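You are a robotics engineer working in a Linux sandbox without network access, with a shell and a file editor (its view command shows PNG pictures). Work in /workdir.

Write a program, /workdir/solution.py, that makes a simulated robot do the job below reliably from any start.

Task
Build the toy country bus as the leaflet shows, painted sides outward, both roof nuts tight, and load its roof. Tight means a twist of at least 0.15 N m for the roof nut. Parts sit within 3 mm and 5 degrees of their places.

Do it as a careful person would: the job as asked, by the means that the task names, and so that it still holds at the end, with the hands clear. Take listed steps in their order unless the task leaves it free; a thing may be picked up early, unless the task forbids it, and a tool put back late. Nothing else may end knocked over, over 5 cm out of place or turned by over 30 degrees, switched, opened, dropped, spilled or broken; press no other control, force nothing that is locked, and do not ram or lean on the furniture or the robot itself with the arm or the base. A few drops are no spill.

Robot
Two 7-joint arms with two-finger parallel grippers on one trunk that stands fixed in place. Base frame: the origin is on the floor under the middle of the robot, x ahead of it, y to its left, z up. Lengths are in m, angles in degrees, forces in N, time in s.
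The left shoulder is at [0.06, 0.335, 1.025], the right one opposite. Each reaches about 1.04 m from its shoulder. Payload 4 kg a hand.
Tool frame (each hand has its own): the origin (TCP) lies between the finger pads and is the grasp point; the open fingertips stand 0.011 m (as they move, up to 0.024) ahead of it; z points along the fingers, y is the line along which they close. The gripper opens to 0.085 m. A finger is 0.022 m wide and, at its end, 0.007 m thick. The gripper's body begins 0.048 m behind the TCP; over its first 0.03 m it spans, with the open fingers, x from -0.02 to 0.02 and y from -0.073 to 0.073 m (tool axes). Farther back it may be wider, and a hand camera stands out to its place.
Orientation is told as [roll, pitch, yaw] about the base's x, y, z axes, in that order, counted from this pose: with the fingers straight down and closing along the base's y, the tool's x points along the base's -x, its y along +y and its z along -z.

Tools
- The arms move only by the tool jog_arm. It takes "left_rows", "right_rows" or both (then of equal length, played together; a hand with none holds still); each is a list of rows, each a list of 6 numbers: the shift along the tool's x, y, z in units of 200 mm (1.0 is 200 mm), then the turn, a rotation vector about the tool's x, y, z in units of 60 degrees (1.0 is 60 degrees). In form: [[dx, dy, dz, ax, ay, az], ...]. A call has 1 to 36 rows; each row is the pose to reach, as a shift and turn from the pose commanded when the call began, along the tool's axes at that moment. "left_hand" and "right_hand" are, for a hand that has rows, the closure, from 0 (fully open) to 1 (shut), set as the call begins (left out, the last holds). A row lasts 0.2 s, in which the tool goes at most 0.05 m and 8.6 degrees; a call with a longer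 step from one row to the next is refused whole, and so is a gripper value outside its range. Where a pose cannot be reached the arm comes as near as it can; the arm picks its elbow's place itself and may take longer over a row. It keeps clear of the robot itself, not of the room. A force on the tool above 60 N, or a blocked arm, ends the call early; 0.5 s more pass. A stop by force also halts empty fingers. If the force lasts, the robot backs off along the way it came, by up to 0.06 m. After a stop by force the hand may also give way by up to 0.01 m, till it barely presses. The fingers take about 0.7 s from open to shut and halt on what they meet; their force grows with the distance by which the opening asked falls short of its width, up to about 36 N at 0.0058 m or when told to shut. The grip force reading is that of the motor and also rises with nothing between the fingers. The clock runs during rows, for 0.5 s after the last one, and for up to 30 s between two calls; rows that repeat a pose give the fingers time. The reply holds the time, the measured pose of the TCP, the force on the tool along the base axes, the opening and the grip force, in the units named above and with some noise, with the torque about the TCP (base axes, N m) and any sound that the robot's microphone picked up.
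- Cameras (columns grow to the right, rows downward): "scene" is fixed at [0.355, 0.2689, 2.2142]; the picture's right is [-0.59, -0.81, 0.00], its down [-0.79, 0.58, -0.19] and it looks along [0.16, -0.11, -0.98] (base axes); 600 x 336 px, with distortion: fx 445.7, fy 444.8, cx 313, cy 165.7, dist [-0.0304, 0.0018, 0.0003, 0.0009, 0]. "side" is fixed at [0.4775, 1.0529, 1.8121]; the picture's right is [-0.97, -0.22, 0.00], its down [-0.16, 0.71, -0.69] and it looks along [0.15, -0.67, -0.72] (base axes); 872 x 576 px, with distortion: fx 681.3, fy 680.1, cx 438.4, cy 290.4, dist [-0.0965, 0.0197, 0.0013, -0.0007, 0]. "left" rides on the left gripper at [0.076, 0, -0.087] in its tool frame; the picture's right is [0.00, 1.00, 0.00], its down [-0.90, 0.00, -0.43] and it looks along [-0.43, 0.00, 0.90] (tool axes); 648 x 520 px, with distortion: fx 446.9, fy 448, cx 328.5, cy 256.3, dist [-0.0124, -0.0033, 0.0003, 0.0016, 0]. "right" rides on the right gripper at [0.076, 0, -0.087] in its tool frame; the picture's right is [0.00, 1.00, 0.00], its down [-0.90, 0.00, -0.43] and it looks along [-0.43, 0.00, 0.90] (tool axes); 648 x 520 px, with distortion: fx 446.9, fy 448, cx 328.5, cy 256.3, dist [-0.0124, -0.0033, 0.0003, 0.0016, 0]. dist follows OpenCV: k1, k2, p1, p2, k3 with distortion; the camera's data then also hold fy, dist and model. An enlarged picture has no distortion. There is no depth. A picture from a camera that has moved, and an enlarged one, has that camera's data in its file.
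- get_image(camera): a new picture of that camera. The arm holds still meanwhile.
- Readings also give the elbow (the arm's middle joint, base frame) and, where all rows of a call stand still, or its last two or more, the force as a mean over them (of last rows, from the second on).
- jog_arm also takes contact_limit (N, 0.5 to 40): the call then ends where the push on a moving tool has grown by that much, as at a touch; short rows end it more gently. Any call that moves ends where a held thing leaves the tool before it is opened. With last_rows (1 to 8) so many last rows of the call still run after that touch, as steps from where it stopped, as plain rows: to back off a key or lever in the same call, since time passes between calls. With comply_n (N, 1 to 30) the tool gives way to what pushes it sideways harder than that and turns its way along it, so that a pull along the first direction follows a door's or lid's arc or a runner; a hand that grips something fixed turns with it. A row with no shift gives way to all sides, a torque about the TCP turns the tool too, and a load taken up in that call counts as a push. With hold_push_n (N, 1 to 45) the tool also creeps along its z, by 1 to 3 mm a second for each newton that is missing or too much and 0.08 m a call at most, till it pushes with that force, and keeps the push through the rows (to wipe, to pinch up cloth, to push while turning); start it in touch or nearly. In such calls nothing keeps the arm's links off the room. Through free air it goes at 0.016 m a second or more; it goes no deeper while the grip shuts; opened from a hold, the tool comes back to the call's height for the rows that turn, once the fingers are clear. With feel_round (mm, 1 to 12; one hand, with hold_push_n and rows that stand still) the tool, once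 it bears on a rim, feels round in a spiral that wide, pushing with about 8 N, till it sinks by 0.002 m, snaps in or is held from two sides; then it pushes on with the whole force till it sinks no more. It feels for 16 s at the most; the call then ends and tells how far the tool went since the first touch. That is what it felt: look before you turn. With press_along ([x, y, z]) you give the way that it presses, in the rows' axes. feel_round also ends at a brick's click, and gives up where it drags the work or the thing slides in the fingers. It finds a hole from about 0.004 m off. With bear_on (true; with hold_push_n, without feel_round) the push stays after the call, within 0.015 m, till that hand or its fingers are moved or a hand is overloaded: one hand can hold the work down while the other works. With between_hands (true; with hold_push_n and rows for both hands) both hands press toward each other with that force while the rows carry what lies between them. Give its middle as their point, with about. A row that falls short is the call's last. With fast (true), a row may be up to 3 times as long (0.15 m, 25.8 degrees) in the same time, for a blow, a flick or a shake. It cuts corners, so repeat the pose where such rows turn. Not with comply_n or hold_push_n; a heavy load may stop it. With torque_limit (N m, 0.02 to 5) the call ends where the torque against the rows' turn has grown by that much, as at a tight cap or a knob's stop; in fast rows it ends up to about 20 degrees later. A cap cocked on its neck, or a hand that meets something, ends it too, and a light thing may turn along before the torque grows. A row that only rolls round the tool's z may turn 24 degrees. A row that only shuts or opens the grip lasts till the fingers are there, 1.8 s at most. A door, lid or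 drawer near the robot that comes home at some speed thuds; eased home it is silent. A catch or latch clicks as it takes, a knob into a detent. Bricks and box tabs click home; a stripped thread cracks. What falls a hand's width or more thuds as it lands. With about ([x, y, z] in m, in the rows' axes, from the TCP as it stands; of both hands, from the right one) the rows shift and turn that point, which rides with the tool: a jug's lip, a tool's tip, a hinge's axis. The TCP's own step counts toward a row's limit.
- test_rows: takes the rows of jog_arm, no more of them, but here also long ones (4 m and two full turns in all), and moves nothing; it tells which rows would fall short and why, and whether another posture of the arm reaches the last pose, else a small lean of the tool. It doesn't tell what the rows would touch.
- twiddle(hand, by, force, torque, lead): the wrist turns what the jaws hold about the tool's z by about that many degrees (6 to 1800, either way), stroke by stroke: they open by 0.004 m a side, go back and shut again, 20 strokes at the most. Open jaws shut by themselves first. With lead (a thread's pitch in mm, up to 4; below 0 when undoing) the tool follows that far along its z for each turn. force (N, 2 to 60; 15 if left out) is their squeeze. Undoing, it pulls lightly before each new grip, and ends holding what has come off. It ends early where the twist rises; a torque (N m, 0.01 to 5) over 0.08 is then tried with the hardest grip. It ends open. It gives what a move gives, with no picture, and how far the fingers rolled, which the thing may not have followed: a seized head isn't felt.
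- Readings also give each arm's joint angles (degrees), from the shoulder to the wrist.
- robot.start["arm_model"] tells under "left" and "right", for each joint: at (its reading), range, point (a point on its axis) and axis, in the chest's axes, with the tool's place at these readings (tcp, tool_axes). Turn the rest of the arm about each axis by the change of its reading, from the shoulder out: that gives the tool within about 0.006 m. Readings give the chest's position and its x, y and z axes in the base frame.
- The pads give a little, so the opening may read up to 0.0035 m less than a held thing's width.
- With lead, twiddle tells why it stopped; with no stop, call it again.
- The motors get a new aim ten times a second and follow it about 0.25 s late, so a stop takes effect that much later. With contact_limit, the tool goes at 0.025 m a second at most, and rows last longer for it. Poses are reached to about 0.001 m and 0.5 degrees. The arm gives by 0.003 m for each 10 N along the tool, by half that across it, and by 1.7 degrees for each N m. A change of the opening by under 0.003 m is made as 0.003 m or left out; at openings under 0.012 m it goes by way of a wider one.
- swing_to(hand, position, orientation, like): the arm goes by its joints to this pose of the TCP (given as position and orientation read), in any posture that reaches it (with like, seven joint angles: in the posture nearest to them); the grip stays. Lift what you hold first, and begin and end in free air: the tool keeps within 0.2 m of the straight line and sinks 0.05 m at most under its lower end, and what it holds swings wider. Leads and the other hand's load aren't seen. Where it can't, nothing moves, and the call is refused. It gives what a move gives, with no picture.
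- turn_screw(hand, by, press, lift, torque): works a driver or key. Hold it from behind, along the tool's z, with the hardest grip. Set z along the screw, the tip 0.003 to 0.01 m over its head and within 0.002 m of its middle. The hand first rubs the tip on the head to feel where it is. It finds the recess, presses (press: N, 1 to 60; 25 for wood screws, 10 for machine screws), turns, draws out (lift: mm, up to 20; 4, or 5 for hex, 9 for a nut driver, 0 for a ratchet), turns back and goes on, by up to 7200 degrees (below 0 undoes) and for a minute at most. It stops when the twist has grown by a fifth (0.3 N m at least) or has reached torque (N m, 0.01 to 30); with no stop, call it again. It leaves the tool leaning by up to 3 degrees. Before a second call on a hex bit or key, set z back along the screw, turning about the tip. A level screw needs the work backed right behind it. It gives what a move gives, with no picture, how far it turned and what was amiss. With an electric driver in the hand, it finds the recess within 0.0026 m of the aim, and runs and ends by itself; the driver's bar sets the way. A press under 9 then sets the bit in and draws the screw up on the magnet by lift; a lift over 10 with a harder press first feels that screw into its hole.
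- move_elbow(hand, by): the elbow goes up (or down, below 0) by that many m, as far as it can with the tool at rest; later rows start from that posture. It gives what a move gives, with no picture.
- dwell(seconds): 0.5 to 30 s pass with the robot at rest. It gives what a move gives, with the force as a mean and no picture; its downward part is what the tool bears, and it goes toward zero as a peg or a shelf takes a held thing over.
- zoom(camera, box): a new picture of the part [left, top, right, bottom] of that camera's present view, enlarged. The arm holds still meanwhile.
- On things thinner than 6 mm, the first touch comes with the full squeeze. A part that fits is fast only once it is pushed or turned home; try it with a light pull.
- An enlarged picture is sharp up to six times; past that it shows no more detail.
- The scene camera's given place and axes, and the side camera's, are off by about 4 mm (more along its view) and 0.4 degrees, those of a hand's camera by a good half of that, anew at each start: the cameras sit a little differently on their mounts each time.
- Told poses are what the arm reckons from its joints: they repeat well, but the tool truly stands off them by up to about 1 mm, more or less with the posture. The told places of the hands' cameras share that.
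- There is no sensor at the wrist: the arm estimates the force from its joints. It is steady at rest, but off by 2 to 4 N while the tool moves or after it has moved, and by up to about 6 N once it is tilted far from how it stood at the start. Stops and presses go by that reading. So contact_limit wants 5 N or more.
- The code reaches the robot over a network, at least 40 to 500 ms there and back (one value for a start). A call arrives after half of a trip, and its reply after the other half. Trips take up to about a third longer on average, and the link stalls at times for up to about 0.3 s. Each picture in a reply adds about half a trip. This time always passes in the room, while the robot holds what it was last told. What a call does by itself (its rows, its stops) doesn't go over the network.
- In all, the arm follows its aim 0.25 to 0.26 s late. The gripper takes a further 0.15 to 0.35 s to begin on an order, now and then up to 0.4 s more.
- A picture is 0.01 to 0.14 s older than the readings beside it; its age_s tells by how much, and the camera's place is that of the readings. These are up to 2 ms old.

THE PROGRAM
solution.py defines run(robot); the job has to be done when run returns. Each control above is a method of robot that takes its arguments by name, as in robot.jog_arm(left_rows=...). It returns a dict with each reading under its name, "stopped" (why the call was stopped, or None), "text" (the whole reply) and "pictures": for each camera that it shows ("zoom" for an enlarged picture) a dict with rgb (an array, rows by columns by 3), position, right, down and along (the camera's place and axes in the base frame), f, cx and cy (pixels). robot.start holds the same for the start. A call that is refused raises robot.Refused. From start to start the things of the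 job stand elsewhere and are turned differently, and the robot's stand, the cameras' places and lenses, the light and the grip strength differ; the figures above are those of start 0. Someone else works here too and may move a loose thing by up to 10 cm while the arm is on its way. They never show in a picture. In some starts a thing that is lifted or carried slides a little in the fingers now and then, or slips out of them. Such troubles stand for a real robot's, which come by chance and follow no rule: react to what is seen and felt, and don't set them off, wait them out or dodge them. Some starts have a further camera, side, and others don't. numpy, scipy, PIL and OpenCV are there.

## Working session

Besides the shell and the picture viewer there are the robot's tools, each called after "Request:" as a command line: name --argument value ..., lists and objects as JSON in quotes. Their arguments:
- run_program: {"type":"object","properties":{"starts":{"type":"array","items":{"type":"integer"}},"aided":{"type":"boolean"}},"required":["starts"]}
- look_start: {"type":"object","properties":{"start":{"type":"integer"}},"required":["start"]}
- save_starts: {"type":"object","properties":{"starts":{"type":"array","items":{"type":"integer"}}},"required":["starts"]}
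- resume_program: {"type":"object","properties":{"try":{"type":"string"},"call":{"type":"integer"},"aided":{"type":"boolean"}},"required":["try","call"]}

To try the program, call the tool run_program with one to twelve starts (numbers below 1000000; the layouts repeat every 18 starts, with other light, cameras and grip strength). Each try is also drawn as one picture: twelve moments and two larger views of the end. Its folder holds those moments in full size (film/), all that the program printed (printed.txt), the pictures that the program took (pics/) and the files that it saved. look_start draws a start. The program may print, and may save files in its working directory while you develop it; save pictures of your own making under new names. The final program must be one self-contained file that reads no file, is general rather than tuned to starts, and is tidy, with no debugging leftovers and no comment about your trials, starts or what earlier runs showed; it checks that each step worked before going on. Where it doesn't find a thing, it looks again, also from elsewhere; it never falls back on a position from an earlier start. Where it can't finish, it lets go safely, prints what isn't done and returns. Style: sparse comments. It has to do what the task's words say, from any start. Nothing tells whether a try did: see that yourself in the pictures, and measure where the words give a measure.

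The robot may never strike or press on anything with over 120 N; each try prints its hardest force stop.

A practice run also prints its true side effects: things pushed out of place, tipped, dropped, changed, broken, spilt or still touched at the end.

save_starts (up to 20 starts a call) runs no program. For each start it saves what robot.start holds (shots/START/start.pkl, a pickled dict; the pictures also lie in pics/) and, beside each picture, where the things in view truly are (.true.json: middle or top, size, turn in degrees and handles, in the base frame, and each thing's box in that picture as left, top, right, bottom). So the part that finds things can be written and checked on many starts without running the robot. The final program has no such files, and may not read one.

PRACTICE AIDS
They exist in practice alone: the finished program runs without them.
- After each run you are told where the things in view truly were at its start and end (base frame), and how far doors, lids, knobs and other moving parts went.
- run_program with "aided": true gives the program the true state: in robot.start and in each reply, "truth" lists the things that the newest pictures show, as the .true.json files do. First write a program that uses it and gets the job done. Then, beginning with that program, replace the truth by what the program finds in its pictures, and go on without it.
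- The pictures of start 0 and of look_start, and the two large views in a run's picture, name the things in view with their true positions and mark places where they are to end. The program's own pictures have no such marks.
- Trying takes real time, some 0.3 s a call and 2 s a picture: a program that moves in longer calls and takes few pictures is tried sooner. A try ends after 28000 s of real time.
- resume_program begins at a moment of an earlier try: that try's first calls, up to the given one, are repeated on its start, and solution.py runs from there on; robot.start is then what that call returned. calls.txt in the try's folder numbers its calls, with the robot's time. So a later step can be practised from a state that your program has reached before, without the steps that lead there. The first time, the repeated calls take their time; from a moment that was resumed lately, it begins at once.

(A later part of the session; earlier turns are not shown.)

```bash
cd /workdir; wc -l src/*.py dev/*.py; cat src/p0_head.py src/p1_shapes.py
```

```text
    73 src/p0_head.py
   178 src/p1_shapes.py
    81 src/p2_models.py
   123 src/p3_fit.py
   182 src/p4_arm.py
   302 src/p5_find.py
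   169 src/p6_plan.py
   209 src/p7_bench.py
   331 src/p8_job.py
    63 dev/base.py
    97 dev/bundle.py
    30 dev/calib.py
    72 dev/dry.py
    12 dev/e1.py
    26 dev/e10.py
    28 dev/e2.py
    19 dev/e3.py
    34 dev/e4.py
    44 dev/e5.py
    19 dev/e6.py
    15 dev/e7.py
     5 dev/e8.py
    18 dev/e9.py
     4 dev/ed.py
    18 dev/grect.py
    10 dev/held.py
    77 dev/hook.py
    35 dev/lib.py
    23 dev/mosaic.py
    17 dev/ortho.py
    10 dev/ps.py
    20 dev/rect.py
    12 dev/sh.py
    18 dev/sheet.py
     9 dev/t1.py
    31 dev/t2.py
    38 dev/t3.py
    21 dev/t4.py
    30 dev/t5.py
    11 dev/t6.py
    17 dev/t7.py
    23 dev/t8.py
  2554 total
"""Builds the toy country bus: finds the parts with the hand cameras, fits them in the
leaflet's order, tightens the roof nuts and loads the roof."""
import collections
import functools
import itertools

import cv2
import numpy as np
from numpy.linalg import inv
from scipy.ndimage import gaussian_filter
from scipy.spatial import ConvexHull
from scipy.spatial.transform import Rotation

MM = 1e-3
UP = np.array([0.0, 0.0, 1.0])
HANDS = ('left', 'right')


# ---------------------------------------------------------------- frames

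def unit(v):
    v = np.asarray(v, float)
    return v / np.maximum(np.linalg.norm(v, axis=-1, keepdims=True), 1e-12)


def frame(position=(0, 0, 0), axes=None):
    T = np.eye(4)
    T[:3, 3] = position
    if axes is not None:
        T[:3, :3] = axes
    return T


def turn(axis, degrees):
    return frame(axes=Rotation.from_euler(axis, degrees, degrees=True).as_matrix())


def upright(x, y, z, yaw):
    return frame((x, y, z)) @ turn('z', yaw)


def raised(T, height):
    return frame(height * UP) @ T


def apply(T, points):
    return np.asarray(points) @ T[:3, :3].T + T[:3, 3]


def twist(step):
    return frame(step[:3], Rotation.from_rotvec(step[3:]).as_matrix())


def untwist(T):
    return np.r_[T[:3, 3], Rotation.from_matrix(T[:3, :3]).as_rotvec()]


def gap(A, B):
    """Distance (m) and angle (degrees) between two poses."""
    step = untwist(inv(A) @ B)
    return np.linalg.norm(step[:3]), np.degrees(np.linalg.norm(step[3:]))


def yaw_of(T):
    return np.degrees(np.arctan2(T[1, 0], T[0, 0]))


def wrap(degrees):
    return (degrees + 180) % 360 - 180


def spread(mm, degrees):
    return np.r_[np.ones(3) * mm * MM, np.radians(np.ones(3) * degrees)]


# ---------------------------------------------------------------- shapes (given in mm)

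class Solid:
    """A convex piece. A decal is a flat patch of paint that faces one way."""

    def __init__(self, points, paint=None, bevel=0.0, decal=None):
        self.points = points = np.array(points, float) * MM
        self.paint, self.bevel, self.decal = paint, bevel * MM, decal
        self.hull = hull = ConvexHull(points)
        self.planes, face = np.unique(hull.equations.round(6) + 0.0, axis=0, return_inverse=True)
        self.edges = [(*points[np.delete(corners, k)], self.planes[face[i], :3], self.planes[face[j], :3])
                      for i, corners in enumerate(hull.simplices)
                      for k, j in enumerate(hull.neighbors[i]) if face[i] < face[j]]
        self.middle = (points.min(0) + points.max(0)) / 2
        self.radius = np.linalg.norm(points - self.middle, axis=1).max()

    def holds(self, points):
        return (points @ self.planes[:, :3].T + self.planes[:, 3]).max(-1) < 0

    def moved(self, T):
        return Solid(apply(T, self.points) / MM, self.paint, self.bevel / MM,
                     None if self.decal is None else T[:3, :3] @ self.decal)

    def scatter(self, spacing):
        """Points strewn over the surface, with their normals."""
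        chance = np.random.default_rng(1)
        corners = self.points[self.hull.simplices]
        area = np.linalg.norm(np.cross(corners[:, 1] - corners[:, 0], corners[:, 2] - corners[:, 0]), axis=1) / 2
        face = np.searchsorted(area.cumsum(), np.arange(0.5 * spacing ** 2, area.sum(), spacing ** 2))
        shares = chance.dirichlet((1, 1, 1), len(face))
        return np.einsum('ij,ijk->ik', shares, corners[face]), self.hull.equations[face, :3]

    def sample(self, spacing):
        """Points along the edges and, more thinly, on the faces."""
        edges = [np.linspace(a, b, int(np.linalg.norm(b - a) / spacing) + 2)[1:-1] for a, b, _, _ in self.edges]
        return np.vstack([self.points, self.scatter(2 * spacing)[0], *edges])


def box(x, y, z, paint=None, bevel=0.0, decal=None):
    x, y, z = [(-s, s) if np.isscalar(s) else s for s in (x, y, z)]
    return Solid(list(itertools.product(x, y, z)), paint, bevel, decal)


def lathe(centre, profile, paint=None, axis=2, sides=16, decal=None):
    """A body turned about an axis, from (place along the axis, radius) pairs."""
    angles = (np.arange(sides) + 0.5) * 2 * np.pi / sides
    rings = [np.insert(np.c_[np.cos(angles), np.sin(angles)] * r + centre, axis, h, axis=1) for h, r in profile]
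    return Solid(np.vstack(rings), paint, decal=decal)


def disc(centre, z, radius, paint):
    return lathe(centre, [(z, radius), (z + 0.05, radius)], paint, sides=20, decal=(0, 0, 1))


def peg(x, y, z):
    return lathe((x, y), [(z, 3), (z + 7.5, 3), (z + 9, 1.6)], 'peg', sides=12)


def stud(z):
    return lathe((0, 0), [(z, 2.95), (z + 15, 2.95), (z + 16, 2.0)], 'brass', sides=12)


class Shape:
    """Solids in a part's own frame: x to the bus's rear, z up, origin between its holes.

    mark is the paint that tells the part's front from its back."""

    def __init__(self, solids, spacing=2.5, mark=None, is_round=False):
        self.solids, self.mark, self.is_round = solids, mark, is_round
        self.body = [s for s in solids if s.decal is None]
        self.points = np.vstack([s.points for s in self.body])
        self.middle = (self.points.min(0) + self.points.max(0)) / 2
        self.radius = np.linalg.norm(self.points - self.middle, axis=1).max()
        rows = []
        for owner, solid in enumerate(self.body + [s for s in solids if s.decal is not None]):
            for a, b, n1, n2 in solid.edges:
                length = np.linalg.norm(b - a)
                if solid.decal is not None:
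                    if max(n1 @ solid.decal, n2 @ solid.decal) < 0.99:
                        continue
                    n1 = n2 = np.array(solid.decal, float)
                count = max(1, int(length / (spacing * MM)) - 1)
                inset = solid.bevel * (n1 + n2) / (1 + n1 @ n2)
                smooth = solid.decal is None and n1 @ n2 > 0.85
                for k in range(count):
                    rows.append(np.r_[a + (b - a) * (k + 1) / (count + 1) - inset, unit(b - a), n1, n2,
                                      solid.bevel, smooth, min(1.0, length / (spacing * MM)), owner])
        self.edge = np.array(rows)

    def skin(self):
        """Points on the outer surface, their normals and their paints."""
        spacing = np.sqrt(ConvexHull(self.points).area / 900)
        points, normals, paints = [], [], []
        for solid in filter(lambda s: s.paint, self.solids):
            p, n = solid.scatter(spacing)
            bare = ~np.any([other.holds(p + 0.025 * MM * n) for other in self.solids], axis=0)
            points, normals, paints = points + [p[bare]], normals + [n[bare]], paints + [solid.paint] * bare.sum()
        return np.vstack(points), np.vstack(normals), np.array(paints)

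    def cloud(self):
        return np.vstack([solid.sample(5 * MM) for solid in self.body])

    def centre(self):
        """The centre of mass."""
        return np.average([s.points.mean(0) for s in self.body], 0, [s.hull.volume for s in self.body])

    def rests(self):
        """The poses in which the shape lies still on the level z = 0, the upright one first."""
        planes = np.unique(ConvexHull(self.points).equations.round(4) + 0.0, axis=0)
        found = []
        for plane in planes[np.argsort(planes[:, 2])]:
            up = -unit(plane[:3])
            T = frame(axes=Rotation.align_vectors([UP], [up])[0].as_matrix())
            points = apply(T, self.points - self.centre)
            foot = points[points[:, 2] < points[:, 2].min() + 0.1 * MM]
            margin = -ConvexHull(foot[:, :2], qhull_options='QJ').equations[:, 2].max()
            if margin > max(1.5 * MM, -0.04 * foot[0, 2]) and not (self.is_round and abs(up[1]) > 0.01):
                found.append(raised(T, -apply(T, self.points)[:, 2].min()))
        return found

    def rest_like(self, T):
        return max(self.rests, key=lambda rest: rest[2, :3] @ T[2, :3])

    def unrolled(self, T):
        """A round shape that doesn't stand is rolled about its axis until its y lies level."""
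        if self.is_round and abs(T[2, 2]) < 0.995:
            return T @ turn('z', np.degrees(np.arctan2(T[2, 1], T[2, 0])))
        return T

    def laid(self, T, level):
        """The pose nearest to T in which the shape rests on that level."""
        rest = self.rest_like(T)
        tip = Rotation.align_vectors([UP], [T[:3, :3] @ rest[2, :3]])[0].as_matrix()
        T = frame(apply(T, self.middle), tip @ T[:3, :3]) @ frame(-self.middle)
        return raised(T, level + rest[2, 3] - T[2, 3])

    def holds(self, points):
        return np.any([solid.holds(points) for solid in self.body], axis=0)

    def outline(self, eye):
        """Points, directions and weights of the edges that face an eye given in this frame."""
        centre, along, n1, n2 = np.split(self.edge[:, :12], 4, axis=1)
        bevel, smooth, weight, owner = self.edge[:, 12:].T
        ray = unit(eye - centre)
        face1, face2 = (ray * n1).sum(1), (ray * n2).sum(1)
        rim = (face1 > 0) != (face2 > 0)
        crease = (face1 > 0) & (face2 > 0) & (smooth == 0)
        outward = unit(np.cross(along, ray))
        outward *= np.sign((outward * (n1 + n2)).sum(1))[:, None]
        points = centre + bevel[:, None] * np.where(rim[:, None], outward, unit(n1 + n2))
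        keep = (rim | crease) & (np.abs((along * ray).sum(1)) < 0.97)
        keep[keep] = ~hidden(self.body, points[keep], eye, -0.15 * MM, owner[keep])
        return points[keep], along[keep], (weight * np.where(crease & (bevel > 0), 0.3, 1.0))[keep]


def hidden(solids, points, eye, margin, owner=-1):
    """Which points have one of the solids between them and the eye."""
    ray = eye - points
    reach = unit(ray)
    blocked = np.zeros(len(points), bool)
    for k, solid in enumerate(solids):
        offset = solid.middle - points
        miss = (offset ** 2).sum(1) - np.maximum((offset * reach).sum(1), 0) ** 2
        near = np.flatnonzero((miss < (solid.radius + 2 * abs(margin)) ** 2) & ~blocked & (owner != k))
        if len(near):
            room = margin - solid.planes[:, 3] - points[near] @ solid.planes[:, :3].T
            rate = ray[near] @ solid.planes[:, :3].T
            t = room / np.where(np.abs(rate) < 1e-12, 1e-12, rate)
            enter = np.where(rate <= -1e-12, t, 0).max(1)
            leave = np.where(rate > -1e-12, t, 1).min(1)
            blocked[near] = enter < leave
    return blocked
```

```bash
cd /workdir; cat src/p2_models.py
```

```text
SEAT_X = dict(green=-45.5, orange=-3.5, purple=38.5, teal=80.5)
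SCREEN_X, TAIL_X, BOARD_X, BOARD_Y = -84.5, 122.5, 19.0, 45.0
DECK_PEGS = ([(-158.6, -20), (-158.6, 20), (-135.6, 0), (-108.6, 0), (155.5, 14), (155.5, 38)]
             + [(x, y) for x in (SCREEN_X, TAIL_X) for y in (-30, 30)]
             + [(x, y) for x in SEAT_X.values() for y in (-22, 22)]
             + [(BOARD_X + x, y) for x in (-74.5, 74.5) for y in (-BOARD_Y, BOARD_Y)])
ROOF_PEGS = [(-122, -25), (-122, 25), (-58, 22), (-34, 22), (-58, -22), (-34, -22),
             (2, 24), (26, 24), (12, -22), (66, 0)]
ROOF_HOLES, ROOF_TOP = (-96.7, 110.3), 8.5


# The leaflet's steps: each part with what it stands on and its place there (mm, degrees).
STEPS = [('bonnet', 'chassis', (-122.1, 0, 0, 0)), ('grille', 'chassis', (-158.6, 0, 0, 0)),
         ('tailboard', 'chassis', (TAIL_X, 0, 0, 0)), ('windscreen', 'chassis', (SCREEN_X, 0, 0, 0)),
         *[(f'{paint} seat', 'chassis', (x, 0, 0, 0)) for paint, x in SEAT_X.items()],
         ('board', 'chassis', (BOARD_X, BOARD_Y, 0, 180)), ('board', 'chassis', (BOARD_X, -BOARD_Y, 0, 0)),
         ('roof', 'chassis', (SCREEN_X - ROOF_HOLES[0], 0, 88, 0)),
         *[('nut', 'roof', (x, 0, ROOF_TOP, 0)) for x in ROOF_HOLES],
         ('ladder', 'chassis', (155.5, 26, 0, 0)), ('crest', 'roof', (-122.2, 0, ROOF_TOP, 0)),
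         ('wheel', 'roof', (66.2, 0, ROOF_TOP, 0)), ('churn', 'roof', (12.1, -22, ROOF_TOP, 0)),
         ('suitcase', 'roof', (14.1, 24, ROOF_TOP, 0)), ('oranges', 'roof', (-46, 22, ROOF_TOP, 0)),
         ('sack', 'roof', (-46, -22, ROOF_TOP, 0))]
ALIKE_BOTH_WAYS = ('bonnet', 'ladder', 'suitcase', 'oranges', 'sack')


def seat(paint):
    return Shape([box(13, 37, (0, 20), paint), box((5, 13), 37, (20, 49.5), paint, 2.0)])


def make_shapes():
    arch = [(28, 28), (24.2, 34.5), (14, 39.3), (0, 41)]
    shapes = {
        'chassis': Shape(
            [box((-167.2, 168.2), 52, (-11.5, 0), 'wood'), box((-160, 150), 35, (-30, -12), 'black')]
            + [lathe((x, -28), [(s * 55.5, 19.5), (s * 58, 22), (s * 66, 22), (s * 68, 19.5)], 'black', axis=1, sides=24)
               for x in (-123, 74.5) for s in (-1, 1)]
            + [peg(x, y, 0) for x, y in DECK_PEGS], spacing=3.0),
        'bonnet': Shape([box(28, 28, (0, 28), 'red'), Solid([(x, s * y, z) for x in (-27.7, 27.7) for s in (-1, 1) for y, z in arch], 'red')]),
        'grille': Shape([box(7, 34, (0, 42), 'grey'), box((-17, -7), 45, (0.5, 10), 'black', 1.5)]
                        + [lathe((y, 28), [(-10, 5), (-7, 7)], 'yellow', axis=0) for y in (-22, 22)]),
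        'windscreen': Shape(
            [box(8, 50, (0, 44), 'yellow'), box(6, 50, (78, 88), 'yellow', 1.0), stud(88),
             lathe((-22, 32), [(8, 12), (12, 12)], 'black', axis=0)]
            + [box(5, y, (44, 78), 'yellow', 1.0) for y in ((-50, -40), (40, 50))] + [box(4.5, 3, (44, 78), 'yellow', 1.0)],
            mark='black'),
        'tailboard': Shape([box(8, 50, (0, 88), 'blue'), stud(88),
                            box((8, 8.05), 44, (8, 80), 'not blue', decal=(1, 0, 0))], mark='not blue'),
        'board': Shape([box(93.5, 6, (0, 22), 'cream'),
                        box(92, (-6.05, -6), (1, 21), 'not cream', decal=(0, -1, 0))], mark='not cream'),
        'roof': Shape(
            [box((-130, 129.4), 56, (0, ROOF_TOP), 'cream')] + [box((-72.7, 86.7), y, (ROOF_TOP, 22.6), 'red', 1.0) for y in ((-55.7, -49.6), (49.6, 55.7))]
            + [peg(x, y, ROOF_TOP) for x, y in ROOF_PEGS] + [disc((x, 0), ROOF_TOP, 3.7, 'black') for x in ROOF_HOLES], spacing=3.0),
        'nut': Shape([lathe((0, 0), [(2.5, 13), (12, 13)], 'brass', sides=12), lathe((0, 0), [(0, 7), (2.5, 7)], 'black'),
                      disc((0, 0), 12, 3.4, 'black')], is_round=True),
        'ladder': Shape([box(11, 20, (0, 14), 'red')]
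                        + [box(4, y, (14, 104), 'red', 1.0) for y in ((-19, -13), (13, 19))]
                        + [box(3, 13, (z - 2.5, z + 2.5), 'cream', 1.0) for z in (30, 52, 74, 96)]),
        'crest': Shape([box(6, 42, (0, 22), 'green'),
                        box((-6.05, -6), 40, (2, 20), 'not green', decal=(-1, 0, 0))], mark='not green'),
        'wheel': Shape([lathe((0, 0), [(0, 22), (14, 22)], 'black', sides=24),
                        disc((0, 0), 14, 12.6, 'yellow'), disc((0, 0), 14.05, 3.5, 'black')], is_round=True),
        'churn': Shape([lathe((0, 0), [(0, 13.8), (29, 13.8), (36.5, 9)], 'grey'),
                        lathe((0, 0), [(36.5, 9.2), (42.7, 9.2)], 'grey')], is_round=True),
        'suitcase': Shape([box(24, 10, (0, 34), 'brown')]
                          + [box(x, 10.3, (2, 34.2), 'cream') for x in ((-16, -12), (12, 16))]),
        'oranges': Shape([box(21, 16, (0, 22), 'peg')]
                         + [lathe((x, y), [(22, 6.2), (25, 5.4), (27.3, 3.1), (28.2, 0.5)], 'orange', sides=8)
                            for x in (-13, 0, 13) for y in (-7.2, 7.2)]),
        'sack': Shape([box(21, 14, (0, 13), 'tan'), box(24, 17, (12.5, 30.5), 'tan', 7.5)]
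                      + [box(17, y, (31, 31.05), 'green', decal=(0, 0, 1)) for y in ((-6.5, -3.5), (3.5, 6.5))]),
        'table': Shape([box(350, 550, (-30, 0), 'table')], spacing=8.0),
        'leaflet': Shape([Solid([(x, y, z) for x in (-210, 210) for y, z in ((0, 0), (0, 5), (148, 262), (151, 260))], 'paper'),
                          box(210, (5, 190), (0, 3))], spacing=6.0),
    }
    shapes.update({f'{paint} seat': seat(paint) for paint in SEAT_X})
    return shapes


SHAPES = make_shapes()
```

```bash
cd /workdir; cat src/p3_fit.py src/p4_arm.py
```

```text
# ---------------------------------------------------------------- pictures and edge fitting

Fit = collections.namedtuple('Fit', 'pose quality extent')


class View:
    """A picture, freed of distortion, with its camera's pose and the things that may block it."""

    def __init__(self, picture, mount=np.eye(4)):
        self.rgb = picture['rgb']
        self.K = np.array([[picture['f'], 0, picture['cx']],
                           [0, picture.get('fy', picture['f']), picture['cy']], [0, 0, 1.0]])
        if 'dist' in picture:
            self.rgb = cv2.undistort(self.rgb, self.K, np.array(picture['dist'], float))
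        axes = Rotation.from_matrix(np.c_[picture['right'], picture['down'], picture['along']])
        self.told = frame(picture['position'], axes.as_matrix())
        self.pose = self.told @ mount
        self.size = np.array(self.rgb.shape[1::-1])
        self.tone = np.log(self.rgb.astype(np.float32) + 40)
        self.blockers = []

    @property
    def eye(self):
        return self.pose[:3, 3]

    def project(self, points):
        local = apply(inv(self.pose), points)
        return (local / np.maximum(local[..., 2:], 1e-3)) @ self.K[:2].T

    def cast(self, pixel, z):
        """Where a pixel's ray meets the level z."""
        ray = self.pose[:3, :3] @ np.linalg.solve(self.K, np.r_[pixel, 1])
        return self.eye + ray * (z - self.eye[2]) / min(ray[2], -1e-3)

    def sees(self, points, others=()):
        pixels = self.project(points)
        seen = ((pixels > 6) & (pixels < self.size - 7)).all(1)
        for shape, T in [*self.blockers, *others]:
            back = inv(T)
            seen[seen] = ~hidden(shape.body, apply(back, points[seen]), apply(back, self.eye), 0.0)
        return seen


class Profiles:
    """Edge strength across a shape's outline in one view, and how the outline moves with the pose."""

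    def __init__(self, view, shape, T, basis, sigma, others):
        points, along, weight = shape.outline(apply(inv(T), view.eye))
        points, along = apply(T, points), along @ T[:3, :3].T
        seen = view.sees(points, others)
        points, along, self.weight = points[seen], along[seen], weight[seen]
        self.points, self.count = points, len(points)
        if not self.count:
            return
        pixels = view.project(points)
        tangent = unit(view.project(points + 1e-4 * along) - pixels)
        normal = tangent @ np.array([[0, 1.0], [-1.0, 0]])
        shift = np.stack([((view.project(points + 1e-5 * axis) - pixels) * normal).sum(1) / 1e-5
                          for axis in basis[:3, :3].T], 1)
        self.J = np.c_[shift, np.cross(apply(inv(basis), points), shift)]
        self.doubt = np.median(np.linalg.norm(self.J * sigma, axis=1))
        self.step = max(0.5, self.doubt / 6)
        self.offsets = np.arange(-30, 31) * self.step
        tone = cv2.GaussianBlur(view.tone, (0, 0), max(0.7, self.step))
        lines = 0
        for slide in (-1.5, 0, 1.5):
            grid = (pixels + slide * tangent)[:, None] + self.offsets[None, :, None] * normal[:, None]
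            lines = lines + cv2.remap(tone, grid.astype(np.float32), None, cv2.INTER_LINEAR,
                                      borderMode=cv2.BORDER_REPLICATE) / 3
        slope = np.linalg.norm(np.gradient(lines, axis=1), axis=2) / self.step * max(1.0, self.step)
        strength = slope ** 2 / (slope ** 2 + 0.04 ** 2)
        left, mid, right = slope[:, :-2], slope[:, 1:-1], slope[:, 2:]
        peak = (mid > left) & (mid >= right)
        self.peaks = np.pad(np.where(peak, strength[:, 1:-1], 0), ((0, 0), (1, 1)))
        bend = np.minimum(left - 2 * mid + right, -1e-9)
        self.places = self.offsets + np.pad(np.where(peak, (left - right) / (2 * bend), 0), ((0, 0), (1, 1))) * self.step

    def score(self, steps):
        blurred = cv2.GaussianBlur(self.peaks.astype(np.float32), (13, 1), 1.6)
        index = np.clip(np.rint(steps @ self.J.T / self.step).astype(int) + 30, 0, 60)
        return np.minimum(blurred, 0.25)[np.arange(self.count), index] @ self.weight

    def pull(self, step, width):
        """For each sample, the offset to the edges near it and the trust in that."""
        miss = self.places - (self.J @ step)[:, None]
        share = self.peaks * np.exp(-0.5 * (miss / (width * self.step)) ** 2)
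        total = share.sum(1)
        return (share * miss).sum(1) / np.maximum(total, 1e-9), total / (total + 0.15)


def fit(shape, T, views, sigma, others=(), axes=None):
    """Moves the pose T until the shape's edges lie on those in the views.

    sigma is the doubt in T along and about the axes (the base's if left out).
    Returns the pose, the share of the outline that found an edge, and how much of the outline shows."""
    chance = np.random.default_rng(0)
    basis = frame(apply(T, shape.middle), axes)
    total = np.zeros(6)
    for scale in (1.0, 0.35, 0.1, 0.0):
        now = basis @ twist(total) @ inv(basis) @ T
        centre = basis @ frame(total[:3])
        sets = [Profiles(view, shape, now, centre, sigma * scale, others) for view in views]
        sets = [s for s in sets if s.count > 4]
        if not sets:
            return Fit(T, 0.0, 0.0)
        step = np.zeros(6)
        if max(s.doubt for s in sets) > 0.8:
            steps = chance.normal(size=(2500, 6)) * sigma * scale
            steps[0] = 0
            step = steps[np.argmax(sum(s.score(steps) for s in sets))]
        for width in (3.0, 2.5, 2.0, 1.5, 1.5, 1.5):
            H, g = np.diag(sigma ** -2.0), -(total + step) / sigma ** 2
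            for s in sets:
                miss, trust = s.pull(step, width)
                w = trust * s.weight / (2.5 * s.step) ** 2 / (1 + s.weight.sum() / 30)
                H, g = H + s.J.T @ (s.J * w[:, None]), g + s.J.T @ (w * miss)
            step = step + np.linalg.solve(H, g)
        extent = sum(s.weight.sum() for s in sets)
        quality = sum(s.pull(step, 2.0)[1] @ s.weight for s in sets) / extent / 0.87
        total = np.r_[total[:3] + step[:3], untwist(twist(step) @ twist(total))[3:]]
    return Fit(basis @ twist(total) @ inv(basis) @ T, quality, extent)


# ---------------------------------------------------------------- the arms

DOWN = np.diag([-1.0, 1.0, -1.0, 1.0])
CAMERA = frame(np.array([75.8, 0, -86.75]) * MM) @ turn('y', -25.48) @ turn('z', 90)
WIDE = 85 * MM
UPPER_ARM, FOREARM, WRIST = 0.4208, 0.3143, 0.3095
STRETCH = UPPER_ARM + FOREARM - 5 * MM


class Trouble(Exception):
    """A step that did not work out."""


def tool_pose(position, yaw, lean=(0, 0)):
    """The hand pointing down, rolled by yaw, then tipped by a level rotation vector (degrees)."""
    return twist(np.r_[position, np.radians(lean), 0]) @ turn('z', yaw) @ DOWN


def fingertip(width):
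    """How far the fingertips stand ahead of the TCP at this opening."""
    return np.sqrt((57.15 * MM) ** 2 - (width / 2 - 5 * MM) ** 2) - 32.5 * MM


def open_pads():
    half, tip = 42.65, fingertip(85.3 * MM) / MM
    profile = [(10.85, tip - 37.1), (10.85, tip - 4), (10.3, tip - 2), (8.85, tip - 0.55), (6.85, tip)]
    return Shape([Solid([(s * x, side * (half + y), z) for x, z in profile for s in (-1, 1) for y in layer])
                  for side in (-1, 1) for layer in ((0, 1.5), (1.5, 6.7))], spacing=1.5)


@functools.lru_cache(None)
def gripper(millimetres):
    """The hand's solids in the tool frame at an opening."""
    h, t = millimetres / 2, fingertip(millimetres * MM) / MM
    links = [(11.0, [(h, t), (h + 7, t), (h + 7, t - 37.5), (h, t - 37.5)]),
             (7.5, [(h + 6, t - 6), (h + 13.5, t - 15), (h + 13.5, t - 38), (h + 6, t - 38)]),
             (14.5, [(h + 6, t - 36), (h + 15, t - 33), (h + 33, t - 41), (h + 33, t - 56), (h + 3, t - 50)]),
             (15.0, [(h + 34, t - 42), (h + 20, t - 50), (45, -96), (68, -96), (max(66, h + 34), -68)]),
             (19.5, [(h + 2, t - 38), (h + 15, t - 38), (h + 15, t - 52), (22, -90), (4, -90), (h + 1, t - 48)])]
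    fingers = [Solid([(s * x, side * y, z) for y, z in profile for s in (-1, 1)])
               for x, profile in links for side in (-1, 1)]
    camera = Solid([(x, y, z) for x, z in ((58, -93), (88, -80), (104, -110), (85, -140), (30, -140)) for y in (-19, 19)])
    return Shape(fingers + [
        box(22, 40, (-100, -47)), lathe((0, 0), [(-140, 41), (-76, 41)]), box((-58, -28), 19, (-126, -81)), camera,
        lathe((0, 0), [(-360, 50), (-140, 50)]), box((0, 90), 48, (-200, -133))], spacing=1000)


class Arm:
    def __init__(self, robot, hand):
        self.robot, self.hand = robot, hand
        self.side = 1 if hand == 'left' else -1
        self.shoulder = np.array(robot.start['chest position']) + robot.start['arm_model'][hand]['point'][1]
        self.note(robot.start)
        self.aim, self.readings = self.pose, 1
        self.mount, self.bias = np.eye(4), np.eye(4)
        self.held, self.grip, self.span = None, None, None

    def note(self, reply):
        turned = Rotation.from_euler('xyz', reply[f'{self.hand}_orientation'], degrees=True)
        self.pose = frame(reply[f'{self.hand}_position'], turned.as_matrix()) @ DOWN
        self.width = reply[f'{self.hand}_gripper_width']
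        self.roll = reply[f'{self.hand}_joint angles'][6]
        self.force = np.array(reply[f'{self.hand}_ft_force'])

    @property
    def tool(self):
        """The tool's pose as the camera's data tell it, which differs a little from the readings."""
        return self.pose @ self.bias

    def attitude(self, T):
        """The yaw and lean that tool_pose takes, with the yaw within the last joint's travel."""
        axis = np.cross(-UP, T[:3, 2])
        lean = unit(axis) * np.arctan2(np.linalg.norm(axis), -T[2, 2])
        middle = 180 + self.bearing(T) - (self.side * self.roll if T is self.aim else 0)
        yaw = yaw_of(twist(np.r_[0, 0, 0, -lean]) @ T @ DOWN)
        return middle + wrap(yaw - middle), np.degrees(lean[:2])

    def bearing(self, T):
        x, y, _ = T[:3, 3] - WRIST * T[:3, 2] - self.shoulder
        return np.degrees(np.arctan2(y, x))

    def slack(self, T):
        """How far the pose lies within this arm's reach (m); below zero it is out of reach."""
        reach = T[:3, 3] - WRIST * T[:3, 2] - self.shoulder
        distance = np.linalg.norm(reach)
        slack = STRETCH - distance
        if slack < 0:
            return slack
        ahead = reach / distance
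        along = (UPPER_ARM ** 2 - FOREARM ** 2 + distance ** 2) / (2 * distance)
        elbow = along * ahead + np.sqrt(max(UPPER_ARM ** 2 - along ** 2, 0)) * unit(UP - ahead[2] * ahead)
        bend = np.degrees(np.arccos(np.clip(unit(reach - elbow) @ T[:3, 2], -1, 1)))
        roll = abs(self.attitude(T)[0] - 180 - self.bearing(T))
        return min(slack, (110 - bend) * 3 * MM, (135 - roll) * 3 * MM, distance - 0.33)

    def ease(self, T):
        """The slack at a pose and at the height that it is entered from."""
        slack = self.slack(raised(T, 30 * MM))
        return min(slack, self.slack(T)) if slack > -15 * MM else slack

    def within(self, T):
        """The pose, drawn level toward the shoulder if it is too far off."""
        reach = T[:3, 3] - WRIST * T[:3, 2] - self.shoulder
        level = np.sqrt(max(STRETCH ** 2 - reach[2] ** 2, 0))
        return frame(unit(reach * (1, 1, 0)) * min(0, level - np.hypot(*reach[:2]))) @ T

    def viewpoint(self, eye, target):
        """The easiest pose that puts the camera at eye, looking at the target."""
        along = unit(np.subtract(target, eye))
        right = unit(np.cross(along, (1, 0, 0.01)))
        camera = frame(eye, np.c_[right, np.cross(along, right), along])
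        poses = [camera @ turn('z', roll) @ inv(CAMERA) for roll in range(0, 360, 15)]
        return max(poses, key=lambda T: min(self.slack(T), 30 * MM) + 0.002 * T[0, 0] - 0.03 * T[2, 2])

    def line(self, start, goal, step=45 * MM):
        """Poses from one to the other in steps that a row can take."""
        (yaw0, lean0), (yaw1, lean1) = self.attitude(start), self.attitude(goal)
        swing = np.hypot(yaw1 - yaw0, np.linalg.norm(lean1 - lean0))
        shift = goal[:3, 3] - start[:3, 3]
        count = int(max(np.linalg.norm(shift) / step, swing / 7.5)) + 1
        return [tool_pose(start[:3, 3] + s * shift, yaw0 + s * (yaw1 - yaw0), lean0 + s * (lean1 - lean0))
                for s in np.arange(1, count + 1) / count]

    def follow(self, poses, opening=None, **options):
        """Runs through the poses. Returns why it ended early, or None."""
        if opening is not None:
            options[f'{self.hand}_hand'] = float(np.clip(1 - opening / WIDE, 0, 1))
        count = next((k for k, T in enumerate(poses) if k == 36 or (k and gap(self.aim, T)[1] > 165)), len(poses))
        rows = [(untwist(inv(self.aim) @ T) / np.repeat([0.2, np.pi / 3], 3)).tolist() for T in poses[:count]]
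        reply = self.robot.jog_arm(**{f'{self.hand}_rows': rows}, **options)
        self.note(reply)
        stopped = reply['stopped'] or ('out of reach' if 'out of reach' in reply['text'] else None)
        if stopped:
            self.aim, self.readings = self.pose, 0
            return stopped
        self.aim = poses[count - 1]
        return self.follow(poses[count:], **options) if count < len(poses) else None

    def glide(self, goal, opening=None, step=45 * MM, **options):
        poses = self.line(self.aim, goal @ inv(self.bias), step)
        return self.follow([self.within(T) for T in poses], opening, **options)

    def settle(self):
        """In free air, draws the reckoned command toward the readings; a stop leaves it unsure."""
        self.readings += 1
        self.aim = self.aim @ twist(untwist(inv(self.aim) @ self.pose) * max(0.15, 1 / (self.readings + 0.3)))

    def jaws(self, opening):
        self.follow([self.aim], opening)
        return self.width

    def tighten(self, torque, pitch):
        """Turns what stands between the jaws clockwise. True once the twist has risen to the torque."""
        reply = self.robot.twiddle(hand=self.hand, by=1800, force=15, torque=torque, lead=pitch / MM)
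        self.note(reply)
        self.aim, self.readings = self.pose, 0
        return 'rose to the torque' in (reply['stopped'] or '')

    def picture(self):
        return self.robot.get_image(camera=self.hand)['pictures'][self.hand]

    def view(self, picture):
        """The picture as a view that knows where this hand was."""
        view = View(picture, self.mount)
        view.tool = view.told @ inv(CAMERA)
        view.blockers = [(Shape(gripper(round(self.width / MM)).body[:10], spacing=1000), view.tool)]
        return view

    def look(self):
        view = self.view(self.picture())
        self.bias = inv(self.pose) @ view.tool
        return view

    def calibrate(self, pictures):
        """Finds how the camera sits on its mount from where the open fingers show."""
        views = [View(picture) for picture in pictures]
        for view in views:
            view.pose = CAMERA
        shift = fit(open_pads(), np.eye(4), views, spread(1.9, 0.2)).pose
        self.mount = inv(CAMERA) @ inv(shift) @ CAMERA
```

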